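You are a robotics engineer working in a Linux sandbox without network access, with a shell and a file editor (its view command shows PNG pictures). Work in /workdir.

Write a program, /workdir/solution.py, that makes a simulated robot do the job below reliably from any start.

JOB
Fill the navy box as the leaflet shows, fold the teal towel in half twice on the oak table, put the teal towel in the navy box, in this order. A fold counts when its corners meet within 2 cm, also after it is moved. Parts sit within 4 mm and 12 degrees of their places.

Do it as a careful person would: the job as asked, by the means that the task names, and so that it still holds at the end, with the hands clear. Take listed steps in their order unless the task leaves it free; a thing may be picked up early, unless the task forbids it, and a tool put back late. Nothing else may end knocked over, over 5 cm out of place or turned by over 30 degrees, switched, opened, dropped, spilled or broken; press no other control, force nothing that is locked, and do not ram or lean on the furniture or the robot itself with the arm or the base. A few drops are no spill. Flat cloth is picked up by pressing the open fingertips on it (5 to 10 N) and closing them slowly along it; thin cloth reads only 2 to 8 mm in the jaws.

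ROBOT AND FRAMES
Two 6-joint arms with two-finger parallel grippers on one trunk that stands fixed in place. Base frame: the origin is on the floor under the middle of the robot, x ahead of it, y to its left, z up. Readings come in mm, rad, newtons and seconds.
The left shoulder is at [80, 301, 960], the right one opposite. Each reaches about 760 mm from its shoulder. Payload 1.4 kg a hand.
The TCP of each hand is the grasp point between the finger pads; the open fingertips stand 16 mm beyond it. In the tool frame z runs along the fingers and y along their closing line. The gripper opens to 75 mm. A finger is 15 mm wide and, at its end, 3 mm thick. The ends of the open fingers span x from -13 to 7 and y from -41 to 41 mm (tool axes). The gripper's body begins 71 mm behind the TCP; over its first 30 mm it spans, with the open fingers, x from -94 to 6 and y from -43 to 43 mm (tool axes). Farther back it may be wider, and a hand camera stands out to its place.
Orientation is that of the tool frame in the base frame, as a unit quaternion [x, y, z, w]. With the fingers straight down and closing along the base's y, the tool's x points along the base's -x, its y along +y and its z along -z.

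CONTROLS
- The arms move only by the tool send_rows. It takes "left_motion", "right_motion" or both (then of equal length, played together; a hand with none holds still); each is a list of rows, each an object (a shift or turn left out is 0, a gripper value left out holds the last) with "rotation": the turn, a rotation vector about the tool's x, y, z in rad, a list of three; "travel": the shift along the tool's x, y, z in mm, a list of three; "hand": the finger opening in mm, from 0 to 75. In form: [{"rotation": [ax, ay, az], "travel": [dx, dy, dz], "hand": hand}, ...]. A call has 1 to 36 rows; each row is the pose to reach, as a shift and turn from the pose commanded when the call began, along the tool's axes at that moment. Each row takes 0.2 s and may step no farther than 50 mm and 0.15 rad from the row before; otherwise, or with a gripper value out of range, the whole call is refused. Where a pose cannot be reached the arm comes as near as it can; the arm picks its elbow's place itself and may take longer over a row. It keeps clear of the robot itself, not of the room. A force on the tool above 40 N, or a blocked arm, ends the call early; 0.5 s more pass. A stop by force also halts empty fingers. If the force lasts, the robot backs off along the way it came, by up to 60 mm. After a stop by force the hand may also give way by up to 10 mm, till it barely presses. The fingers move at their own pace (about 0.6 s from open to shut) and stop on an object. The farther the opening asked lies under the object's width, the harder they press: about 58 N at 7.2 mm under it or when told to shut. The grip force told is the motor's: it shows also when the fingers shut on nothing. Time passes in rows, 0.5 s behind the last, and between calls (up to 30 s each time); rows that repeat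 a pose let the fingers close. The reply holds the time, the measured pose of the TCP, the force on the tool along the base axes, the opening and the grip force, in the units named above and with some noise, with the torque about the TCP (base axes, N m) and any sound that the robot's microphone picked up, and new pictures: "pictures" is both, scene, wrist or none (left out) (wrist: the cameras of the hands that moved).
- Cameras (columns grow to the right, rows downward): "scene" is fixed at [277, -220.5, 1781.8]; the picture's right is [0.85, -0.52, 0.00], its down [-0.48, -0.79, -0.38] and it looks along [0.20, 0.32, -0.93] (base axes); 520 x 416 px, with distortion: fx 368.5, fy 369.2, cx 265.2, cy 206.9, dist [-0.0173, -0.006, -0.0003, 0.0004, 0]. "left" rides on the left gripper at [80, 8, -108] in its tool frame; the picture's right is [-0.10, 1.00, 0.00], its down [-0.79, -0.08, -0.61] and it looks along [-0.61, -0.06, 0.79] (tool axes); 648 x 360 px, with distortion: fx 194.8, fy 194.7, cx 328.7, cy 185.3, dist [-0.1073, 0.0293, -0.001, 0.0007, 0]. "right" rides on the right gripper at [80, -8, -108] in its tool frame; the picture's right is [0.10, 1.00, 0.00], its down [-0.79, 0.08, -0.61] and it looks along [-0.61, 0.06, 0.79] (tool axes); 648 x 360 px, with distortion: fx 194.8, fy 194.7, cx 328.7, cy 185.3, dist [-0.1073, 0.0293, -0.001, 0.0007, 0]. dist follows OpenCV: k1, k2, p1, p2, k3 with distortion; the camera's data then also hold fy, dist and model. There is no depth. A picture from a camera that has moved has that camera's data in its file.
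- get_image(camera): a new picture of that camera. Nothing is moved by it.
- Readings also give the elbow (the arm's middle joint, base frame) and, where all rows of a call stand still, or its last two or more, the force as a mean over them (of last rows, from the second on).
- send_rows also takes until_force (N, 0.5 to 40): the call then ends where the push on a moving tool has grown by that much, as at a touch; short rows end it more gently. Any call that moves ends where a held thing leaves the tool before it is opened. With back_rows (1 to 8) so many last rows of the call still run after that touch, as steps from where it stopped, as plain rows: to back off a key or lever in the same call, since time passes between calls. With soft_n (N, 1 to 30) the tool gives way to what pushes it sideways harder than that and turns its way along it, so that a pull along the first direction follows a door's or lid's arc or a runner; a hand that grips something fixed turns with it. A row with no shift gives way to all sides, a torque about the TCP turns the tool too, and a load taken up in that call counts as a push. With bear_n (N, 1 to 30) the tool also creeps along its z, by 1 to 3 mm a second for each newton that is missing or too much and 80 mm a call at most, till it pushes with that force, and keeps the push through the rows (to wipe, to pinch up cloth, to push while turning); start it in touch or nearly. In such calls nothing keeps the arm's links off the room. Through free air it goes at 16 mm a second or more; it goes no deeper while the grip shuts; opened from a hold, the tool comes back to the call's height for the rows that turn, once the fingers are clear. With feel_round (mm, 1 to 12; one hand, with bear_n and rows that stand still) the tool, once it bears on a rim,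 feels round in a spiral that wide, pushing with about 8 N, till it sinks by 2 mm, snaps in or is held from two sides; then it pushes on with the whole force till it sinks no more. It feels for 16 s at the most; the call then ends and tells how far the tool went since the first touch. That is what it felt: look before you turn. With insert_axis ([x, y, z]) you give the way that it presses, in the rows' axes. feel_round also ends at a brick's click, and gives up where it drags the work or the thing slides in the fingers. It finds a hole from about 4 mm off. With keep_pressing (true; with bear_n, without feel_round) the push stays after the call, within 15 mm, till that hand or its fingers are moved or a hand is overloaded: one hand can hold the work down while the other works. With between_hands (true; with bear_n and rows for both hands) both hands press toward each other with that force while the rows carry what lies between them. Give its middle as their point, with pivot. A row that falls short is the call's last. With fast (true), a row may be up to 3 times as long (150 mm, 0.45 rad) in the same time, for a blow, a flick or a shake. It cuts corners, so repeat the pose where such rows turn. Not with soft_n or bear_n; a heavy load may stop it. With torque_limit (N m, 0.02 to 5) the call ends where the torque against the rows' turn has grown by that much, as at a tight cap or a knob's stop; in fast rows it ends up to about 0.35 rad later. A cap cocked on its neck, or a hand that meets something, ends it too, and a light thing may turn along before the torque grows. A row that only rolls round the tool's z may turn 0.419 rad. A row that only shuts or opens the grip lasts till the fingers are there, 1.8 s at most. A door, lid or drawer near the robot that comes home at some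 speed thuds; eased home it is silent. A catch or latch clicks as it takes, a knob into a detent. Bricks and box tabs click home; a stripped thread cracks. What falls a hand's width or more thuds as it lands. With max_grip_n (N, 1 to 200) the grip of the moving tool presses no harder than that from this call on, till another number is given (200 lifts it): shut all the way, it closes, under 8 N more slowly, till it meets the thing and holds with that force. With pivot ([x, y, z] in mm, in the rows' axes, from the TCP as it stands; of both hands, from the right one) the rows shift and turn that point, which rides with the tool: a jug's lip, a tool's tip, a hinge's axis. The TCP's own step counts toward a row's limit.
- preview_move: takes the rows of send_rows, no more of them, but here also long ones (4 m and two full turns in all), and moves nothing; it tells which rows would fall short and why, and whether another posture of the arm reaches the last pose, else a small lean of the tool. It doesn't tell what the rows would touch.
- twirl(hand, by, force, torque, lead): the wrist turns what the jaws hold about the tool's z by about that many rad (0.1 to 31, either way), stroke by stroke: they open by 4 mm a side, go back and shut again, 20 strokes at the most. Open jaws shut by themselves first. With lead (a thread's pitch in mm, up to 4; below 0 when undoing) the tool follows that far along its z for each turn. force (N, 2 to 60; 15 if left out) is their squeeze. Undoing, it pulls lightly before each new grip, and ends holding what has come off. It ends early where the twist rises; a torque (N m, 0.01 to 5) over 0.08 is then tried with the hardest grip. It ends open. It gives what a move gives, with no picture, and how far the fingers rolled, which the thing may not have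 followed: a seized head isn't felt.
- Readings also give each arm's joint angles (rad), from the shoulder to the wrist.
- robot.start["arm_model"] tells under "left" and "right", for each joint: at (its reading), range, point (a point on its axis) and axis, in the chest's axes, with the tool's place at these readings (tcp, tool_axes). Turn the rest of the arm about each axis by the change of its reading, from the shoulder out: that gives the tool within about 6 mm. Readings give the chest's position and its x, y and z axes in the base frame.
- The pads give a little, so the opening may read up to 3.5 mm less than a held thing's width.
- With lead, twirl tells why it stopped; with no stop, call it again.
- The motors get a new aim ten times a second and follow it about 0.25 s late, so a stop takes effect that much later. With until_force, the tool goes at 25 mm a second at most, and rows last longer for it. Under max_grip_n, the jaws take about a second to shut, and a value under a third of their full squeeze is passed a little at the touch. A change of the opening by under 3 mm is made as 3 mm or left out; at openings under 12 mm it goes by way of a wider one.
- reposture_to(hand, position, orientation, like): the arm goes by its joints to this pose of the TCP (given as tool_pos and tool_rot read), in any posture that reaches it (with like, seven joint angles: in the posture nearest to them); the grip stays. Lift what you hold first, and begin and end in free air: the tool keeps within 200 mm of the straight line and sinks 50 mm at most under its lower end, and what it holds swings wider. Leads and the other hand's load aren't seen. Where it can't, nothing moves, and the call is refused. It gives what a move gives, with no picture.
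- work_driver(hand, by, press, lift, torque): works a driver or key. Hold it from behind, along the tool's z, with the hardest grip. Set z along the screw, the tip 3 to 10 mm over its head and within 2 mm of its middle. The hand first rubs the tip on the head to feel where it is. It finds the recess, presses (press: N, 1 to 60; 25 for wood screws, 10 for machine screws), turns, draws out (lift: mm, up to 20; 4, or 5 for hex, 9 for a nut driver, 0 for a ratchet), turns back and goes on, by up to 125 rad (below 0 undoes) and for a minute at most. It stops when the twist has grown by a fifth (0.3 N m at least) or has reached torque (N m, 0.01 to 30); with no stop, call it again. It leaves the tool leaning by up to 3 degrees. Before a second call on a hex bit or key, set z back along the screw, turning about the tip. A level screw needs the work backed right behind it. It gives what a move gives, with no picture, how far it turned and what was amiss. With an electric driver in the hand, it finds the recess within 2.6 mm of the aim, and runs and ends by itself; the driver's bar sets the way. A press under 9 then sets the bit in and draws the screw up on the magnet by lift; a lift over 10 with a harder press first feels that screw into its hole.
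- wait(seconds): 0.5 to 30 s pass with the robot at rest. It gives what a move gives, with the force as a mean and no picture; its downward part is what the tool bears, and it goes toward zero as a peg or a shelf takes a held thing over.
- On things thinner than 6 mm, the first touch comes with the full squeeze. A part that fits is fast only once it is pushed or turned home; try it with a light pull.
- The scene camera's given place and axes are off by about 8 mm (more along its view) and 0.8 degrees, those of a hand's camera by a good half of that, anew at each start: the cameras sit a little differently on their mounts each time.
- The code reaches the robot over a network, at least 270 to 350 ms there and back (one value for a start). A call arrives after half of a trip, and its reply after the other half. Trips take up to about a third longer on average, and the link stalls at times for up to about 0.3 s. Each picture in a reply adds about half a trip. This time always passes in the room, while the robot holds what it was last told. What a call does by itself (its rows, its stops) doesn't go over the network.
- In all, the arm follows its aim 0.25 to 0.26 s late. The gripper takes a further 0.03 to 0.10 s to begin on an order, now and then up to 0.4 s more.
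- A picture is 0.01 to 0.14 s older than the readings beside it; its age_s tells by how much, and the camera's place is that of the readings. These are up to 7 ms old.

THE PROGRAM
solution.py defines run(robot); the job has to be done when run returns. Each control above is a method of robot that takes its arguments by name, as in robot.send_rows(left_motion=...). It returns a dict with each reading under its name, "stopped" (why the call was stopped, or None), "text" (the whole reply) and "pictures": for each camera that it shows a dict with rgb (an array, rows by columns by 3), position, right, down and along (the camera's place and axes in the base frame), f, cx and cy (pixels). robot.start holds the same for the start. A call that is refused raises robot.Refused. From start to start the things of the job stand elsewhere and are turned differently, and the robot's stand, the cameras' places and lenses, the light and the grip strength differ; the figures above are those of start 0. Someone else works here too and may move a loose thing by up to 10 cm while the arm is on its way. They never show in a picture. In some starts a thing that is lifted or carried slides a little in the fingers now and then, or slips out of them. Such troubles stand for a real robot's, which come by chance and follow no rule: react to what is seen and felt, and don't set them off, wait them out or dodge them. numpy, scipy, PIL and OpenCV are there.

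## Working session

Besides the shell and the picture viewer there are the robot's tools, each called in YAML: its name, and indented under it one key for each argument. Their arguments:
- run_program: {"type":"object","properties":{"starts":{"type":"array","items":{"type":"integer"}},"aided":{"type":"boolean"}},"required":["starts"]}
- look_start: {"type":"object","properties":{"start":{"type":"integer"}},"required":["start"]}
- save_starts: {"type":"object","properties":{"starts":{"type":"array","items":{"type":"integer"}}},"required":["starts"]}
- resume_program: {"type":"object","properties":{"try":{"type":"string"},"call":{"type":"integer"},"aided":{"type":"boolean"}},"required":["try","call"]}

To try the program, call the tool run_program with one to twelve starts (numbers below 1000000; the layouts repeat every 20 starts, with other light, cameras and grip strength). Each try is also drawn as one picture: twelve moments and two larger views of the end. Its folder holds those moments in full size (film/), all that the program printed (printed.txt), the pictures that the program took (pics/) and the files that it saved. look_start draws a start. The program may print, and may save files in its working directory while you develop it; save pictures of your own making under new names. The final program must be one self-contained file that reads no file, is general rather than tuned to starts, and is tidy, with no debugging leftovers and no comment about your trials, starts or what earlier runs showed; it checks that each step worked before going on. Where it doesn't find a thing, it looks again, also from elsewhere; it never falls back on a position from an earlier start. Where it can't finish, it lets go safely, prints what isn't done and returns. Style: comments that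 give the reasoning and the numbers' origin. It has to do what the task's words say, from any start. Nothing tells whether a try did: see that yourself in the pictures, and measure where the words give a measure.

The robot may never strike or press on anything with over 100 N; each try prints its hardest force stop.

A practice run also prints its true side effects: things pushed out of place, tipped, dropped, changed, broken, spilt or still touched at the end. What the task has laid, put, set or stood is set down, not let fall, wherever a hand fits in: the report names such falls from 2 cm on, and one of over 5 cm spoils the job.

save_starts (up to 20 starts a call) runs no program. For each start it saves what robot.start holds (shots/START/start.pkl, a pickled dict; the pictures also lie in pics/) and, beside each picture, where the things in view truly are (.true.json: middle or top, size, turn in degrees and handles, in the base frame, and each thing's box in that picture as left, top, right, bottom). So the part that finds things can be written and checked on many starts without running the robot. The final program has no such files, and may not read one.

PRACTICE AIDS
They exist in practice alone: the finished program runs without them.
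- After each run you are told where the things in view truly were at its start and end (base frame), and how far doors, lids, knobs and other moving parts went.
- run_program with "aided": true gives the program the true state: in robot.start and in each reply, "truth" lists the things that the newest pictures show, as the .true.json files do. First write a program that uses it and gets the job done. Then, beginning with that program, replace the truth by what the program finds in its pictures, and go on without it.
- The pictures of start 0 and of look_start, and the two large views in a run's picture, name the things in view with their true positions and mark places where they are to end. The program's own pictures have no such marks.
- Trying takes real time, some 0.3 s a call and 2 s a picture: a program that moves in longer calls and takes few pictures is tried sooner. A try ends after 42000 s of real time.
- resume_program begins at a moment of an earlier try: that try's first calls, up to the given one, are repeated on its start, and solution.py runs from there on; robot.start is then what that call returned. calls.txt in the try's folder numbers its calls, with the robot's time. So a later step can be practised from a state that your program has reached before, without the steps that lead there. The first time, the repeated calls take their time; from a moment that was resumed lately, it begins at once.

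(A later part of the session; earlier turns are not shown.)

```bash
cd /workdir && cat src/30_survey.py src/35_find.py
```

```text
# ---------------------------------------------------------------- self-calibration

class Landmark:
    """A thing with edges of known size, from which a camera can tell where it is."""

    ON_TABLE = np.array([1e-3, 1e-3, 0.1, 30, 30, 0.1])
    ON_CLOTH = np.array([0.02, 0.02, 0.1, 30, 30, 3])

    def __init__(self, edges, pose, sigma=ON_TABLE):
        self.edges, self.sigma = edges, sigma
        self.guess = self.pose = pose

    def spot(self, view, reach=0.0, loose=1.0, balls=()):
        """Find its edges within `reach` of where it is thought to be. Gives the camera's pose
        in its frame and the information on that, or None. `loose` widens the doubt about
        the camera's height and tilt; `balls` hide the cups that they lie in."""
        outline, contrast = self.edges(self.pose.inv() @ view.pose.p)
        outline = outline.placed(self.pose)
        start, reaches = view.pose, (3, 2, 1.5)
        if reach:
            start = best_shift(view, outline, contrast, reach, 8 * (loose - 1)).inv() @ view.pose
            reaches = (6, 4, 3, 2, 1.5)
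        fit = fit_edges(view, lambda twist: outline.drawn(view, start.nudged(twist)),
                        np.repeat([0.012, 5], 3) * loose, contrast, reaches)
        shown = view.inside(outline.drawn(view, start)[0]) & ~view.behind_hand(outline.points)
        for ball in balls:
            shown &= np.linalg.norm(outline.points - ball, axis=1) > BALL_R + 6
        # A chance fit catches under a quarter of the edges that show.
        if fit.used.sum() < max(36, 0.36 * shown.sum()):
            return None
        # Neighbouring edge points share their errors, so they count for less than their number.
        return self.pose.inv() @ start.nudged(fit.values), fit.information / 4


def grid(reach, step):
    """Level offsets on a square grid."""
    line = np.arange(-(reach // step), reach // step + 1) * step
    return np.stack(np.meshgrid(line, line, [0.0], indexing="ij"), -1).reshape(-1, 3)


def best_shift(view, outline, contrast, reach, rise):
    """The shift and level turn (a pose) that lays an outline best on the picture's edges."""
    middle = outline.points.mean(0)
    step = max(2.0, reach / 12)
    best = (-1.0, None)
    for lift in np.arange(-(rise // 12), rise // 12 + 1) * 12:
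        shifts = grid(reach, step)[:, None] + middle + UP * lift
        for angle in np.arange(-3, 4) * 0.04:
            turned = outline.placed(Pose(-about_z(angle) @ middle, about_z(angle)))
            inner, outer = (view.colours(view.project(turned.points + turned.outward * gap + shifts))
                            for gap in (-step - 0.5, step + 0.5))
            strength, fitting = contrast(inner, outer)
            scores = (np.minimum(strength / (outer.max(-1) + 1), 0.4) * fitting).sum(1)
            if scores.max() > best[0]:
                best = (scores.max(), Pose(shifts[scores.argmax(), 0] - about_z(angle) @ middle,
                                           about_z(angle)))
    return best[1]


class Survey:
    """Least-squares estimate of how arms and cameras depart from their readings.

    The readings come from the motors, so the true hand is off by degrees. Each arm gets an
    offset for every joint, a sag with the weight on it, a shift and lean of its foot and a
    turn of its camera. All sightings of the box and the block are solved together, which also
    brings the two arms and the scene camera into one frame."""

    ARM_SIGMA = np.r_[np.radians([1, 2, 2, 3, 3, 3]),  # joint offsets
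                      np.radians([0.6, 0.6, 0.4]),     # sag of shoulder, elbow and wrist
                      np.radians([0.4, 0.4]), [20, 20, 20],  # the foot's lean and shift
                      np.radians([0.35, 0.35, 0.35])]  # the camera's turn on its mount
    SCENE_SIGMA = np.r_[np.radians([0.6, 0.6, 0.6]), 8, 8, 8]
    PLAY = np.r_[np.radians([0.25, 0.25, 0.25]), 0.8, 0.8, 0.8]  # what no model explains

    def __init__(self):
        self.errors = {"left": np.zeros(17), "right": np.zeros(17), "scene": np.zeros(6)}
        self.mount = {}  # each hand's camera in its tool's frame
        self.sightings = []

    @staticmethod
    def _sag(q):
        """How much of their full load shoulder, elbow and wrist bear: the links' level reach."""
        fore = q[1] + q[2] - math.pi / 2 - FOREARM_BEND
        hand = math.sin(q[1] + q[2] + q[3])
        return np.array([(math.sin(q[1]) + 0.7 * math.cos(fore) + 0.2 * hand) / 1.9,
                         (math.cos(fore) + 0.3 * hand) / 1.3, hand])

    def _joint_errors(self, side, q):
        errors = self.errors[side][:6].copy()
        errors[1:4] += self.errors[side][6:9] * self._sag(q)
        return errors

    def _foot(self, side):
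        errors = self.errors[side]
        lean = turn([errors[9], errors[10], 0])
        return Pose(SHOULDER[side] - lean @ SHOULDER[side] + errors[11:14], lean)

    def tool(self, side, q):
        """Where the tool truly is when its joints read q."""
        return self._foot(side) @ forward(side, q + self._joint_errors(side, q))[0]

    def joints_for(self, side, pose):
        """What the joints must read for the tool to be truly at this pose."""
        q = inverse(side, self._foot(side).inv() @ pose)
        return q - self._joint_errors(side, q - self.errors[side][:6])

    def camera_on_tool(self, view):
        """A hand's camera in its tool's frame. It is turned about the fingertips, as their
        place in the picture is known from the fingers' own outline."""
        R = turn(self.errors[view.name][14:])
        mount = self.mount.setdefault(view.name, forward(view.name, view.joints)[0].inv() @ view.told)
        return Pose(FINGERTIP - R @ FINGERTIP, R) @ mount

    def place(self, view):
        """Give a picture the camera pose that the estimate holds for it."""
        if view.name == "scene":
            view.pose = view.told.nudged(self.errors["scene"])
        else:
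            view.tool = self.tool(view.name, view.joints)
            view.pose = view.tool @ self.camera_on_tool(view)
        return view

    def _slopes(self, view):
        """How the camera turns and shifts with each error of its arm."""
        if view.name == "scene":
            return np.eye(6)
        side, eye = view.name, view.pose.p
        foot = self._foot(side)
        _, points, axes = forward(side, view.joints + self._joint_errors(side, view.joints))
        axes = np.vstack([axes @ foot.R.T, np.eye(3)[:2], view.tool.R.T])
        points = np.vstack([foot @ points, [foot @ SHOULDER[side]] * 2, [view.tool @ FINGERTIP] * 3])
        turns = np.c_[axes, np.cross(axes, eye - points)]
        return np.vstack([turns[:6], turns[1:4] * self._sag(view.joints)[:, None], turns[6:8],
                          np.eye(6)[3:], turns[8:]]).T

    def _solve(self):
        marks = list({id(mark): mark for _, mark, _, _ in self.sightings}.values())
        at = {"left": 0, "right": 17, "scene": 34}
        at.update({id(mark): 40 + 6 * k for k, mark in enumerate(marks)})
        sigma = np.concatenate([self.ARM_SIGMA, self.ARM_SIGMA, self.SCENE_SIGMA]
                               + [mark.sigma for mark in marks])
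        for _ in range(3):
            values = np.concatenate([self.errors[name] for name in ("left", "right", "scene")]
                                    + [mark.guess.twist_to(mark.pose) for mark in marks])
            normal, pull = np.diag(sigma ** -2), -values / sigma ** 2
            for view, mark, seen, information in self.sightings:
                self.place(view)
                eye = mark.pose @ seen
                own = self._slopes(view)
                slopes = np.zeros((6, len(sigma)))
                slopes[:, at[view.name]:at[view.name] + own.shape[1]] = own
                k = at[id(mark)]
                slopes[:, k:k + 6] = -np.eye(6)
                slopes[3:, k:k + 3] = np.cross(eye.p - mark.pose.p, np.eye(3)).T
                gap = view.pose.twist_to(eye)
                weight = information / (1 + gap @ information @ gap / 60)  # outliers fade
                normal += slopes.T @ weight @ slopes
                pull += slopes.T @ weight @ gap
            change = np.linalg.solve(normal, pull)
            for name, errors in self.errors.items():
                errors += change[at[name]:at[name] + len(errors)]
            for mark in marks:
                mark.pose = mark.pose.nudged(change[at[id(mark)]:at[id(mark)] + 6])

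    def learn(self, view, mark, seen, sharp):
        """Take in what Landmark.spot found. The picture's pose is then exact relative to the
        landmark, also where the arm's model is a little off."""
        loose = sharp + np.diag(self.PLAY ** -2)
        self.sightings.append((view, mark, seen, sharp - sharp @ np.linalg.solve(loose, sharp)))
        self._solve()
        self.place(view)
        view.pose = view.pose.nudged(np.linalg.solve(loose, sharp @ view.pose.twist_to(mark.pose @ seen)))
        if view.name != "scene":
            view.tool = view.pose @ self.camera_on_tool(view).inv()

    def count(self, name):
        """How many sightings a camera has made."""
        return sum(view.name == name for view, *_ in self.sightings)

    def sight_fingers(self, view):
        """How far the camera sits from its told place on the hand, judged by the open fingertips
        in a picture: a list with that shift, or an empty one."""
        told = self.mount[view.name]
        fingers = [finger_outline(view.opening, sign) for sign in (1, -1)]
        both, seen = Outline.joined(fingers), []
        for finger in fingers:
            pixels, normals = finger.drawn(view, told)
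            moved = pixels + grid(15, 1.0)[:, None, :2]
            step, fitting = finger_edge(view.colours(moved - normals * 1.2), view.colours(moved + normals * 1.2))
            seen.append(moved[(np.sqrt(step) * fitting).sum(1).argmax()])
        shift = least_squares(lambda by: (view.project(both.points, told.shifted(by))
                                          - np.vstack(seen)).ravel(), np.zeros(3)).x
        fit = fit_edges(view, lambda twist: both.drawn(view, told.nudged(twist)),
                        [0.007] * 3 + [8] * 3, finger_edge, (3, 2, 1.5), np.r_[0, 0, 0, shift])
        if fit.used.reshape(2, -1).sum(1).min() < 13:
            return []
        return [FINGERTIP - told @ (told.nudged(fit.values).inv() @ FINGERTIP)]

    def shift_camera(self, side, by):
        self.mount[side] = self.mount[side].shifted(by)
        self._solve()


# ---------------------------------------------------------------- finding things anywhere

CELL = 5.0
# All that the arms can reach of the table, and a margin, as a map with a point for each cell.
TABLE_MAP = np.stack(np.meshgrid(np.arange(100, 900, CELL), np.arange(-1000, 1000, CELL), [TABLE_Z],
                                 indexing="ij"), -1)[:, :, 0]
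STENCIL = grid(240, CELL).reshape(97, 97, 3)


def within(points, middle, size):
    return (np.abs(points[..., :2] - middle) < np.array(size) / 2).all(-1)


def area_against(inside, outside):
    """Weights that give the mean over one area less the mean over another."""
    return inside / inside.sum() - outside / outside.sum()


def best_match(view, height, layers, stencils, angles, enough):
    """Lay a picture flat at a height over the table, split it into layers of colour and slide
    a stencil over each. Gives the pose where they score best, or None below `enough`."""
    maps = layers(view.colours(view.project(TABLE_MAP + UP * height)))
    best = (enough, None)
    for angle in angles:
        score = sum(cv2.filter2D(layer.astype(np.float32), -1, weights.astype(np.float32),
                                 borderType=cv2.BORDER_CONSTANT)
                    for layer, weights in zip(maps, stencils(STENCIL @ about_z(angle))))
        if score.max() > best[0]:
            best = (score.max(), Pose(TABLE_MAP.reshape(-1, 3)[score.argmax()], about_z(angle)))
    return best[1]


FULL_TURN = np.radians(np.arange(-180, 180, 5))


def find_box(view):
    """A green insert beside a navy bay; the leaflet's pictures of them are far too small."""
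    def stencils(at):
        insert = within(at, (-100, 0), (122, 242))
        return (area_against(insert, within(at, (-100, 0), (162, 282)) & ~insert) * 0.6,
                area_against(within(at, (61, 0), (200, 242)), insert) * 0.4)

    return best_match(view, INSERT_TOP, lambda rgb: (is_green(rgb), is_navy(rgb)), stencils, FULL_TURN, 0.55)


def find_block(view):
    """Redder wood than the table, with three dark cups along one side."""
    def layers(rgb):
        wood = is_wood(rgb)
        if not wood.any():
            return wood, wood
        red, blue = rgb[..., 0] + 5, rgb[..., 2] + 5
        warmth = np.log(red / blue) - np.median(np.log(red / blue)[wood])  # the block's is 0.3
        return (np.clip(warmth / 0.25, 0, 1) * ~IS_BALL["yellow"](rgb),
                np.clip(2.2 - red / np.median(red[wood]) / 0.4, 0, 1) * (red > blue))

    def stencils(at):
        top = within(at, 0, BLOCK_SIZE[:2])
        cups = sum(np.linalg.norm((at - cup)[..., :2], axis=-1) < CUP_R for cup in BLOCK_CUPS) > 0
        return (area_against(top, within(at, 0, BLOCK_SIZE[:2] + 40) & ~top) * 0.6,
                area_against(cups, top & ~cups) * 0.4)

    return best_match(view, BLOCK_TOP, layers, stencils, FULL_TURN, 0.45)


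def find_towel(view, size, enough=0.55):
    """A teal oblong of this size, its first side pointing away from the robot."""
    def stencils(at):
        cloth = within(at, 0, size)
        return [area_against(cloth, within(at, 0, size + 40) & ~cloth)]

    return best_match(view, LAYER, lambda rgb: [is_teal(rgb)], stencils,
                      np.radians(np.arange(-44, 45, 2)), enough)


def facing(view, points):
    """For each point, two directions square to its line of sight."""
    sight = points - view.pose.p
    across = np.cross(sight, view.pose.R[:, 1])
    both = np.stack([across, np.cross(sight, across)], -2)
    return both / np.linalg.norm(both, axis=-1, keepdims=True)


def circle(radius, count):
    angles = np.arange(count) * 2 * math.pi / count
    return np.c_[np.cos(angles), np.sin(angles)] * radius


def find_ball(view, colour, near=None, reach=0.0):
    """The middle of a ball: a disc of its colour and size, with no more of that colour round
    it, that lies on the table or on one of the things. None if there is no such disc."""
    is_ball = IS_BALL[colour]
    spots = TABLE_MAP.reshape(-1, 3) + UP * BALL_R if near is None else near + grid(reach, 3.0)
    spots = spots[is_ball(view.colours(view.project(spots)))]
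    if not len(spots):
        return None
    disc, ring = np.vstack([circle(7, 6), circle(16, 14)]), circle(31, 20)
    inner, outer = (view.colours(view.project(spots[:, None] + offsets @ facing(view, spots)))
                    for offsets in (disc, ring))
    ground = (is_wood(outer) | is_teal(outer) | is_green(outer) | is_navy(outer)).mean(1)
    score = is_ball(inner).mean(1) - is_ball(outer).mean(1) + np.minimum(ground - 0.6, 0)
    if score.max() < 0.55:
        return None
    best = spots[score.argmax()]
    middle = spots[(score > score.max() - 0.1) & (np.linalg.norm(spots - best, axis=1) < 20)].mean(0)
    across = facing(view, middle)
    rim = Outline.ring(middle, BALL_R, 32, np.c_[across.T, np.cross(*across)])
    # Its size in the picture tells its distance, so a ball that sits higher comes out right too.
    fit = fit_edges(view, lambda shift: rim.placed(Pose(shift)).drawn(view), [6, 6, 4], rim_of(is_ball, 25))
    if fit.used.sum() >= 13:
        return middle + fit.values
    return middle if view.name == "scene" else None
```

```bash
cd /workdir && cat src/40_rig.py src/50_bench.py
```

```text
# ---------------------------------------------------------------- moving the arms

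ROW_SHIFT = 38.0  # mm and
ROW_TURN = 0.12   # rad to a row, which leaves room for the lead under the limits of 50 and 0.15
MAX_ROWS = 36
WIDE_OPEN = 75.0
# Dry friction leaves a moving joint about this far behind its aim.
JOINT_LAG = np.array([0.0025, 0.0065, 0.006, 0.0035, 0.002, 0.002])
SAFE_Z = TABLE_Z + 120  # the TCP's height at which the fingers clear the tees by 2 cm
REACH_MARGIN = 0.06     # rad to spare in every joint


class Trouble(Exception):
    """A step that could not be done; the text says which."""


def paced(path, speed):
    """Poses, a row apart, along path(share). The pace builds up and dies down over two rows,
    as the soft joints would swing after a sudden start."""
    shares = np.linspace(0, 1, 41)
    poses = [path(share) for share in shares]
    steps = np.array([a.twist_to(b) for a, b in zip(poses, poses[1:])])
    cost = np.r_[0, np.cumsum(np.maximum(np.linalg.norm(steps[:, :3], axis=1) / ROW_TURN,
                                         np.linalg.norm(steps[:, 3:], axis=1) / speed) + 1e-9)]
    pace = np.ones(math.ceil(cost[-1]) + (cost[-1] > 1))
    if len(pace) > 2:
        pace[[0, -1]] = 0.5
    return [path(share) for share in np.interp(np.cumsum(pace) / pace.sum() * cost[-1], cost, shares)]


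def holding(point, R, at):
    """The tool pose with axes R that brings its own point `at` to a point."""
    return Pose(point - R @ at, R)


class Arm:
    """One arm. Its methods take true poses; a row is what the joints should then read."""

    def __init__(self, rig, side):
        self.rig, self.side = rig, side
        self.halted()
        self.adrift = False

    def halted(self):
        """A stop has set the aim to about where the arm is."""
        self.aim = forward(self.side, self.joints)[0]
        self.wanted, self.lead = self.joints, np.zeros(6)
        self.droop = np.zeros(6)  # the twist by which the aim must lie off to bear a load
        self.adrift = True

    def _reading(self, name):
        return self.rig.reply[f"{self.side}_{name}"]

    @property
    def joints(self):
        return joints_of(self.side, self._reading("joint angles"))

    @property
    def pose(self):
        return self.rig.survey.tool(self.side, self.joints)

    @property
    def opening(self):
        return float(self._reading("gripper_width"))

    @property
    def force(self):
        return np.array(self.rig.reply.get(f"{self.side}_mean force", self._reading("ft_force")))

    def bearing(self, point):
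        x, y, _ = point - SHOULDER[self.side]
        return math.atan2(y, x)

    def slack(self, pose):
        return joint_slack(self.rig.survey.joints_for(self.side, pose))

    def eased(self, pose, about=FINGERTIP, margin=REACH_MARGIN):
        """The pose, leant away from or toward the arm's foot no farther than its reach needs."""
        point = pose @ about
        axis = unit(np.cross(point - SHOULDER[self.side], UP))
        for angle in sorted(np.arange(-30, 65) * 0.02, key=abs):
            leant = holding(point, turn(axis * angle) @ pose.R, about)
            if self.slack(leant) >= margin:
                return leant
        return pose

    def row(self, pose):
        q = self.rig.survey.joints_for(self.side, pose)
        if joint_slack(q) < -0.02:
            raise Trouble(f"the {self.side} arm cannot reach {np.round(pose.p)}")
        return q

    def line(self, q0, q1, speed=ROW_SHIFT):
        """Rows along a straight line."""
        start, end = forward(self.side, q0)[0], forward(self.side, q1)[0]
        rows = [inverse(self.side, pose) for pose in paced(lambda share: start.blend(end, share), speed)]
        return rows if min(map(joint_slack, rows)) > -0.022 else self.swing(q0, q1, speed)

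    def swing(self, q0, q1, speed=ROW_SHIFT):
        """Rows round the arm's foot: bearing, distance, height and the wrist's joints change
        evenly. Unlike a straight line, this stays within reach and within the joints' ranges."""
        side = self.side
        p0, p1 = ((forward(side, q)[0].p - SHOULDER[side]) @ about_z(q[0]) for q in (q0, q1))

        def path(share):
            q = q0 + (q1 - q0) * share
            by_joints = forward(side, q)[0]
            even = Pose(SHOULDER[side] + about_z(q[0]) @ (p0 + (p1 - p0) * share), by_joints.R)
            return by_joints.blend(even, np.clip(joint_slack(inverse(side, even)) / 0.04 + 0.5, 0, 1))

        return [inverse(side, pose) for pose in paced(path, speed)]

    def route(self, pose, height=SAFE_Z):
        """Rows up to a height, round to above a pose and down to it."""
        now = self.rig.survey.tool(self.side, self.wanted)
        rows = [self.wanted]
        if now.p[2] < height - 5:
            rows += self.line(rows[-1], self.row(self.eased(now.at_height(height))))
        if pose.p[2] < height - 5:
            rows += self.swing(rows[-1], self.row(self.eased(pose.at_height(height))))
            return rows[1:] + self.line(rows[-1], self.row(pose), 25)
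        return rows[1:] + self.swing(rows[-1], self.row(pose))

    def aim_for(self, q):
        """The pose to ask for: each joint is led by its lag, the way it is going."""
        self.lead = np.clip(self.lead + (q - self.wanted) * 10, -JOINT_LAG, JOINT_LAG)
        self.wanted = q
        return forward(self.side, q + self.lead)[0].nudged(self.droop)

    def play(self, rows, opening=None, **options):
        return self.rig.play({self: (rows, opening)}, **options)

    def move(self, pose, speed=ROW_SHIFT, opening=None):
        return self.play(self.line(self.wanted, self.row(self.eased(pose, margin=0.0)), speed), opening)

    def travel(self, pose, opening=None, height=SAFE_Z):
        self.droop = np.zeros(6)
        whole = self.play(self.route(pose, height), opening)
        if whole and self.adrift:
            self.anchor()
        return whole

    def grip(self, opening, **options):
        """Work the fingers. The lead is taken back, or the joints would creep on toward it."""
        self.lead = np.zeros(6)
        return self.play([self.wanted], opening, **options)

    def anchor(self):
        """Rows count from the last aim, which a stop leaves unknown by some millimetres.
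        A move by the joints to where the arm already is sets it anew."""
        q = self.joints
        aim = forward(self.side, q)[0]
        try:
            self.rig.reply = self.rig.robot.reposture_to(
                hand=self.side, position=aim.p.tolist(), like=list(self._reading("joint angles")),
                orientation=Rotation.from_matrix(aim.R).as_quat().tolist())
        except self.rig.robot.Refused:
            return
        self.aim, self.wanted, self.lead, self.adrift = aim, q, np.zeros(6), False

    def settle(self, pose, within, back=0.0):
        """In free air: if the TCP has missed its place, aim off by as much. Friction holds a
        joint that is to turn back, so for fine work the hand comes down again from `back`."""
        miss = self.pose.twist_to(pose)
        if norm(miss[3:]) > within:
            self.droop = self.droop + miss
            high, low = self.row(self.eased(pose.raised(back), margin=0.0)), self.wanted
            self.play([high, high] + self.line(high, low, 5))

    def approach(self, pose, speed, within=2.0):
        """Lower the open fingers round a thing. Tells whether they got there freely: closing on
        something that they stand on would wedge them with great force."""
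        if not self.move(pose, speed) or self.force[2] > 4 and self.pose.p[2] > pose.p[2] + 3:
            return False
        if norm(self.pose.p - pose.p) < 9:
            self.settle(pose, within, 9)
        return norm(self.pose.p - pose.p) < 4.5

    def needs(self, view, seen):
        """A point or pose in a picture just taken, as this arm's readings need it."""
        return self.pose @ view.tool.inv() @ seen

    def look(self):
        return self.rig.look(self.side)


class Rig:
    """The robot, its last reply and what has been learnt about its errors."""

    def __init__(self, robot):
        self.robot = robot
        self.reply = robot.start
        self.survey = Survey()
        self.left, self.right = Arm(self, "left"), Arm(self, "right")
        self.arms = {"left": self.left, "right": self.right}

    def play(self, tracks, **options):
        """Send each arm its rows and its opening, one number or one to a row. The shorter
        track waits at its end. Tells whether all rows were run."""
        steps, last = [], {arm: arm.aim for arm in tracks}
        for k in range(max(len(rows) for rows, _ in tracks.values())):
            aims = {arm: arm.aim_for(rows[min(k, len(rows) - 1)]) for arm, (rows, _) in tracks.items()}
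            twists = [last[arm].twist_to(aims[arm]) for arm in tracks]
            pieces = 1 + int(max(max(norm(t[:3]) / 0.145, norm(t[3:]) / 48) for t in twists))
            steps += [(k, {arm: last[arm].blend(aims[arm], (n + 1) / pieces) for arm in tracks})
                      for n in range(pieces)]
            last = aims
        for first in range(0, len(steps), MAX_ROWS):
            chunk = steps[first:first + MAX_ROWS]
            motions = {}
            for arm, (_, opening) in tracks.items():
                rows = motions[f"{arm.side}_motion"] = []
                for k, aims in chunk:
                    step = arm.aim.inv() @ aims[arm]
                    rows.append({"rotation": turn_vector(step.R).tolist(), "travel": step.p.tolist()})
                    if opening is not None:
                        rows[-1]["hand"] = float(np.ravel(opening)[min(k, np.size(opening) - 1)])
                arm.aim = chunk[-1][1][arm]
            self.reply = self.robot.send_rows(**motions, **options)
            if self.reply["stopped"] or "out of reach" in self.reply["text"]:
                # A stop holds both arms where they are, also one that had no rows.
                for arm in self.arms.values() if self.reply["stopped"] else tracks:
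                    arm.halted()
                return False
        return True

    def look(self, name):
        view = View(name, self.robot.get_image(camera=name)["pictures"][name])
        if name != "scene":
            view.joints, view.opening = self.arms[name].joints, self.arms[name].opening
        return self.survey.place(view)


# ---------------------------------------------------------------- keeping track of the table

def box_distance(points, pose, low, high):
    """Distance of points from a box that spans low to high in the frame of a pose."""
    local = pose.inv() @ points
    return np.linalg.norm(np.maximum(np.maximum(low - local, local - high), 0), axis=-1)


def hand_spheres(opening):
    """Spheres round the upper fingers, the gripper's body and the camera: x, y, z, radius."""
    fingers = [(x, sign * (opening / 2 + radius / 2), z, radius) for sign in (1, -1)
               for x, z, radius in ((-1, 8, 8), (-7, -12, 13), (-16, -42, 20))]
    body = [(x, y, -90, 22) for x in (-15, -72) for y in (-22, 22)]
    return np.array(fingers + body + [(88, 0, -118, 26)], float)


class Bench:
    """Where the things stand, kept up to date from the pictures, and how to get at them."""

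    def __init__(self, robot):
        self.rig = Rig(robot)
        self.survey = self.rig.survey
        self.marks = {}    # the box and the block
        self.balls = {}    # each ball's middle
        self.towel = None  # the open towel's pose
        self.filler = self.fetcher = None  # the arm on the box's side, and the other

    @property
    def box(self):
        return self.marks["box"].pose

    @property
    def block(self):
        return self.marks["block"].pose

    def raised_hand(self, arm, bearing, distance):
        """A pose 22 cm over the table, from which the hand's camera overlooks much of it."""
        return arm.eased(Pose(SHOULDER[arm.side] + about_z(bearing) @ [distance, 0, 0], hand_axes(bearing, 0.25)))

    def park(self, *arms, bearing=1.0):
        """Fold arms back to their own sides, out of each other's way and the scene camera's."""
        tracks = {}
        for arm in arms or self.rig.arms.values():
            pose = self.raised_hand(arm, bearing if arm.side == "left" else -bearing, 270)
            if norm(arm.pose.p - pose.p) > 40:
                tracks[arm] = (arm.route(pose), None)
        if tracks:
            self.rig.play(tracks)

    def make_way_for(self, arm):
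        other = self.rig.right if arm is self.rig.left else self.rig.left
        self.park(other)

    def overviews(self):
        """Pictures of the whole table, from ever other places."""
        self.park()
        yield self.rig.look("scene")
        self.park(bearing=0.0)
        yield self.rig.look("scene")
        for arm, outward in ((self.rig.left, 1), (self.rig.right, -1)):
            self.make_way_for(arm)
            for bearing in (0.0, -0.6, 0.6):
                arm.travel(self.raised_hand(arm, bearing * outward, 380), WIDE_OPEN)
                yield arm.look()

    def search(self, finders):
        """Run finders (by the name of their thing) over the overviews until each has a result."""
        found = {}
        for view in self.overviews():
            results = {name: find(view) for name, find in finders.items() if name not in found}
            found.update({name: result for name, result in results.items() if result is not None})
            if len(found) == len(finders):
                return found
        raise Trouble("cannot find the " + " or the ".join(name for name in finders if name not in found))

    def over(self, arm, point, height, heading=0.0, lean=0.0):
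        """A pose from which the camera has a point in clear view, short of the fingertips.
        The heading counts from the arm's bearing."""
        R = hand_axes(arm.bearing(point) + heading, lean)
        sight = np.array([15.0, 0.0, height])
        return arm.eased(holding(point, R, sight), sight)

    def look_round(self):
        """Find all things, then learn each arm's errors from the thing on its side."""
        finders = {"box": find_box, "block": find_block, "towel": lambda view: find_towel(view, TOWEL_SIZE)}
        found = self.search(finders)
        self.towel = found["towel"]
        box_is_left = found["box"].p[1] > found["block"].p[1]
        self.filler, self.fetcher = (self.rig.left, self.rig.right)[::1 if box_is_left else -1]
        self.calibrate(self.filler, "box", found["box"] @ [-90, 0, INSERT_TOP])
        self.calibrate(self.fetcher, "block", found["block"] @ [0, 0, BLOCK_TOP])
        # The scene camera sees both things, which ties the two arms into one frame.
        self.park()
        view = self.rig.look("scene")
        for mark in self.marks.values():
            sighting = mark.spot(view, 60)
            if sighting:
                self.survey.learn(view, mark, *sighting)
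        found = self.search({"towel": finders["towel"],
                             **{colour: partial(find_ball, colour=colour) for colour in BALL_CUPS}})
        self.towel = found.pop("towel")
        self.balls = {colour: self.resting(ball, view.pose.p) for colour, ball in found.items()}

    def resting(self, ball, eye):
        """A ball's distance is hard to see; so move it along the line of sight to where it rests."""
        height = TABLE_Z + BALL_R + LAYER * within(self.towel.inv() @ ball, 0, TOWEL_SIZE)
        if within(self.box.inv() @ ball, 0, BOX_SIZE[:2]):
            on_insert = (self.box.inv() @ ball)[0] < INSERT_END
            height = TABLE_Z + BALL_R + (INSERT_TOP if on_insert else BOX_FLOOR)
        for cup in [self.block @ cup for cup in BLOCK_CUPS] + [self.box @ cup for cup in BALL_CUPS.values()]:
            if norm((ball - cup)[:2]) < 22:
                height = cup[2] + BALL_SEATED
        return eye + (ball - eye) * (height - eye[2]) / (ball - eye)[2]

    def calibrate(self, arm, name, point):
        """Look at a landmark with the wrist turned several ways, so that the joints' errors can
        be told apart; until then the hand may be off by 5 cm, and stays high. Then look at the
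        fingers against the towel."""
        edges, find = LANDMARKS[name]
        self.make_way_for(arm)
        for height, heading, lean in ((190, 0.0, 0.0), (160, 0.9, 0.1), (160, -0.9, 0.1), (190, 0.0, 0.55)):
            arm.travel(self.over(arm, point, height, heading, lean), WIDE_OPEN)
            view = arm.look()
            pose = None if name in self.marks else find(view)
            mark = Landmark(edges, pose) if pose else self.marks.get(name)
            sighting = mark and mark.spot(view, 36, 4 if self.survey.count(arm.side) < 3 else 2)
            if sighting:
                self.marks[name] = mark
                self.survey.learn(view, mark, *sighting)
        if self.survey.count(arm.side) < 2:
            raise Trouble(f"the {arm.side} hand's camera cannot make out the {name}")
        found, side = [], np.sign(point[1] - self.towel.p[1])
        for x, y, heading in ((-60, 60, 0.0), (-50, 20, 0.3), (-80, 40, -0.3), (-30, 0, 0.0)):
            cloth = self.towel @ [x, y * side, 0]
            arm.travel(self.over(arm, cloth, 75, heading, 0.0), WIDE_OPEN, TABLE_Z + 75)
            view = arm.look()
            found += self.survey.sight_fingers(view)
            sighting = self.marks[name].spot(view, 16, 2)
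            if sighting:
                self.survey.learn(view, self.marks[name], *sighting)
            if len(found) == 2:
                break
        if found:
            self.survey.shift_camera(arm.side, np.mean(found, 0))

    def watch(self, arm, name):
        """Look at the box or the block from where the arm is. Gives the picture and the thing's
        pose as this arm's readings need it, or None if it is not in sight."""
        view, mark = arm.look(), self.marks[name]
        balls = self.balls.values()
        sighting = mark.spot(view, balls=balls) or mark.spot(view, 24, balls=balls)
        if not sighting:
            pose = LANDMARKS[name][1](view)
            mark = pose and self.landmark(name, pose)
            sighting = mark and mark.spot(view, 16, balls=balls)
            if not sighting:
                return view, None
        found = view.pose @ sighting[0].inv()
        # The arms are known to 3 mm; if the thing is farther off, it has been moved.
        shift = self.marks[name].pose.twist_to(found)
        if norm(shift[3:5]) > 6 or abs(shift[2]) > 0.03:
            mark = self.landmark(name, found)
        self.marks[name] = mark
        self.survey.learn(view, mark, *sighting)
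        return view, arm.needs(view, mark.pose)

    def find_again(self, name):
        """Seek the box or the block in the overviews. They are good to a centimetre, so what
        was known before holds if they agree with it."""
        pose = self.search({name: LANDMARKS[name][1]})[name]
        if norm((pose.p - self.marks[name].pose.p)[:2]) > 20:
            self.marks[name] = self.landmark(name, pose)

    def landmark(self, name, pose):
        """A fresh landmark that stands level, on the table or on the towel."""
        on_cloth = name == "block" and within(self.towel.inv() @ pose.p, 0, TOWEL_SIZE)
        level = Pose(pose.p, about_z(pose.yaw)).at_height(TABLE_Z + LAYER * on_cloth)
        return Landmark(LANDMARKS[name][0], level, Landmark.ON_CLOTH if on_cloth else Landmark.ON_TABLE)

    def visit(self, arm, name, pose_for, opening=None, height=SAFE_Z):
        """Go to a pose that depends on where the box or the block stands, and follow the thing
        if it has been moved. Gives what watch gives, or None twice where the way was cut short."""
        self.make_way_for(arm)
        for _ in range(4):
            before = self.marks[name].pose
            if not arm.travel(pose_for(before), opening, height):
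                return None, None
            view, here = self.watch(arm, name)
            if here is None:
                self.find_again(name)
            elif norm(here.p - before.p) < 12:
                return view, here
        raise Trouble(f"lost sight of the {name}")

    def room(self, pose, opening, but=None):
        """The least distance of the hand from the box, the block and the balls but one."""
        spheres = hand_spheres(opening)
        points = pose @ spheres[:, :3]
        gaps = [points[:, 2] - TABLE_Z,
                box_distance(points, self.box, BOX_SIZE * [-0.5, -0.5, 0], BOX_SIZE * [0.5, 0.5, 0.6]),
                box_distance(points, self.box, np.array([-140, -110, 0]), np.array([-125, 110, 78])),
                box_distance(points, self.block, BLOCK_SIZE * [-0.5, -0.5, 0], BLOCK_SIZE * [0.5, 0.5, 0.7]),
                box_distance(points, self.block, np.array([-116, -57, 0]), np.array([102, -17, 78]))]
        gaps += [np.linalg.norm(points - ball, axis=1) - BALL_R
                 for colour, ball in self.balls.items() if colour != but]
        return float((np.array(gaps) - spheres[:, 3]).min())


LANDMARKS = {"box": (box_edges, find_box), "block": (block_edges, find_block)}
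```

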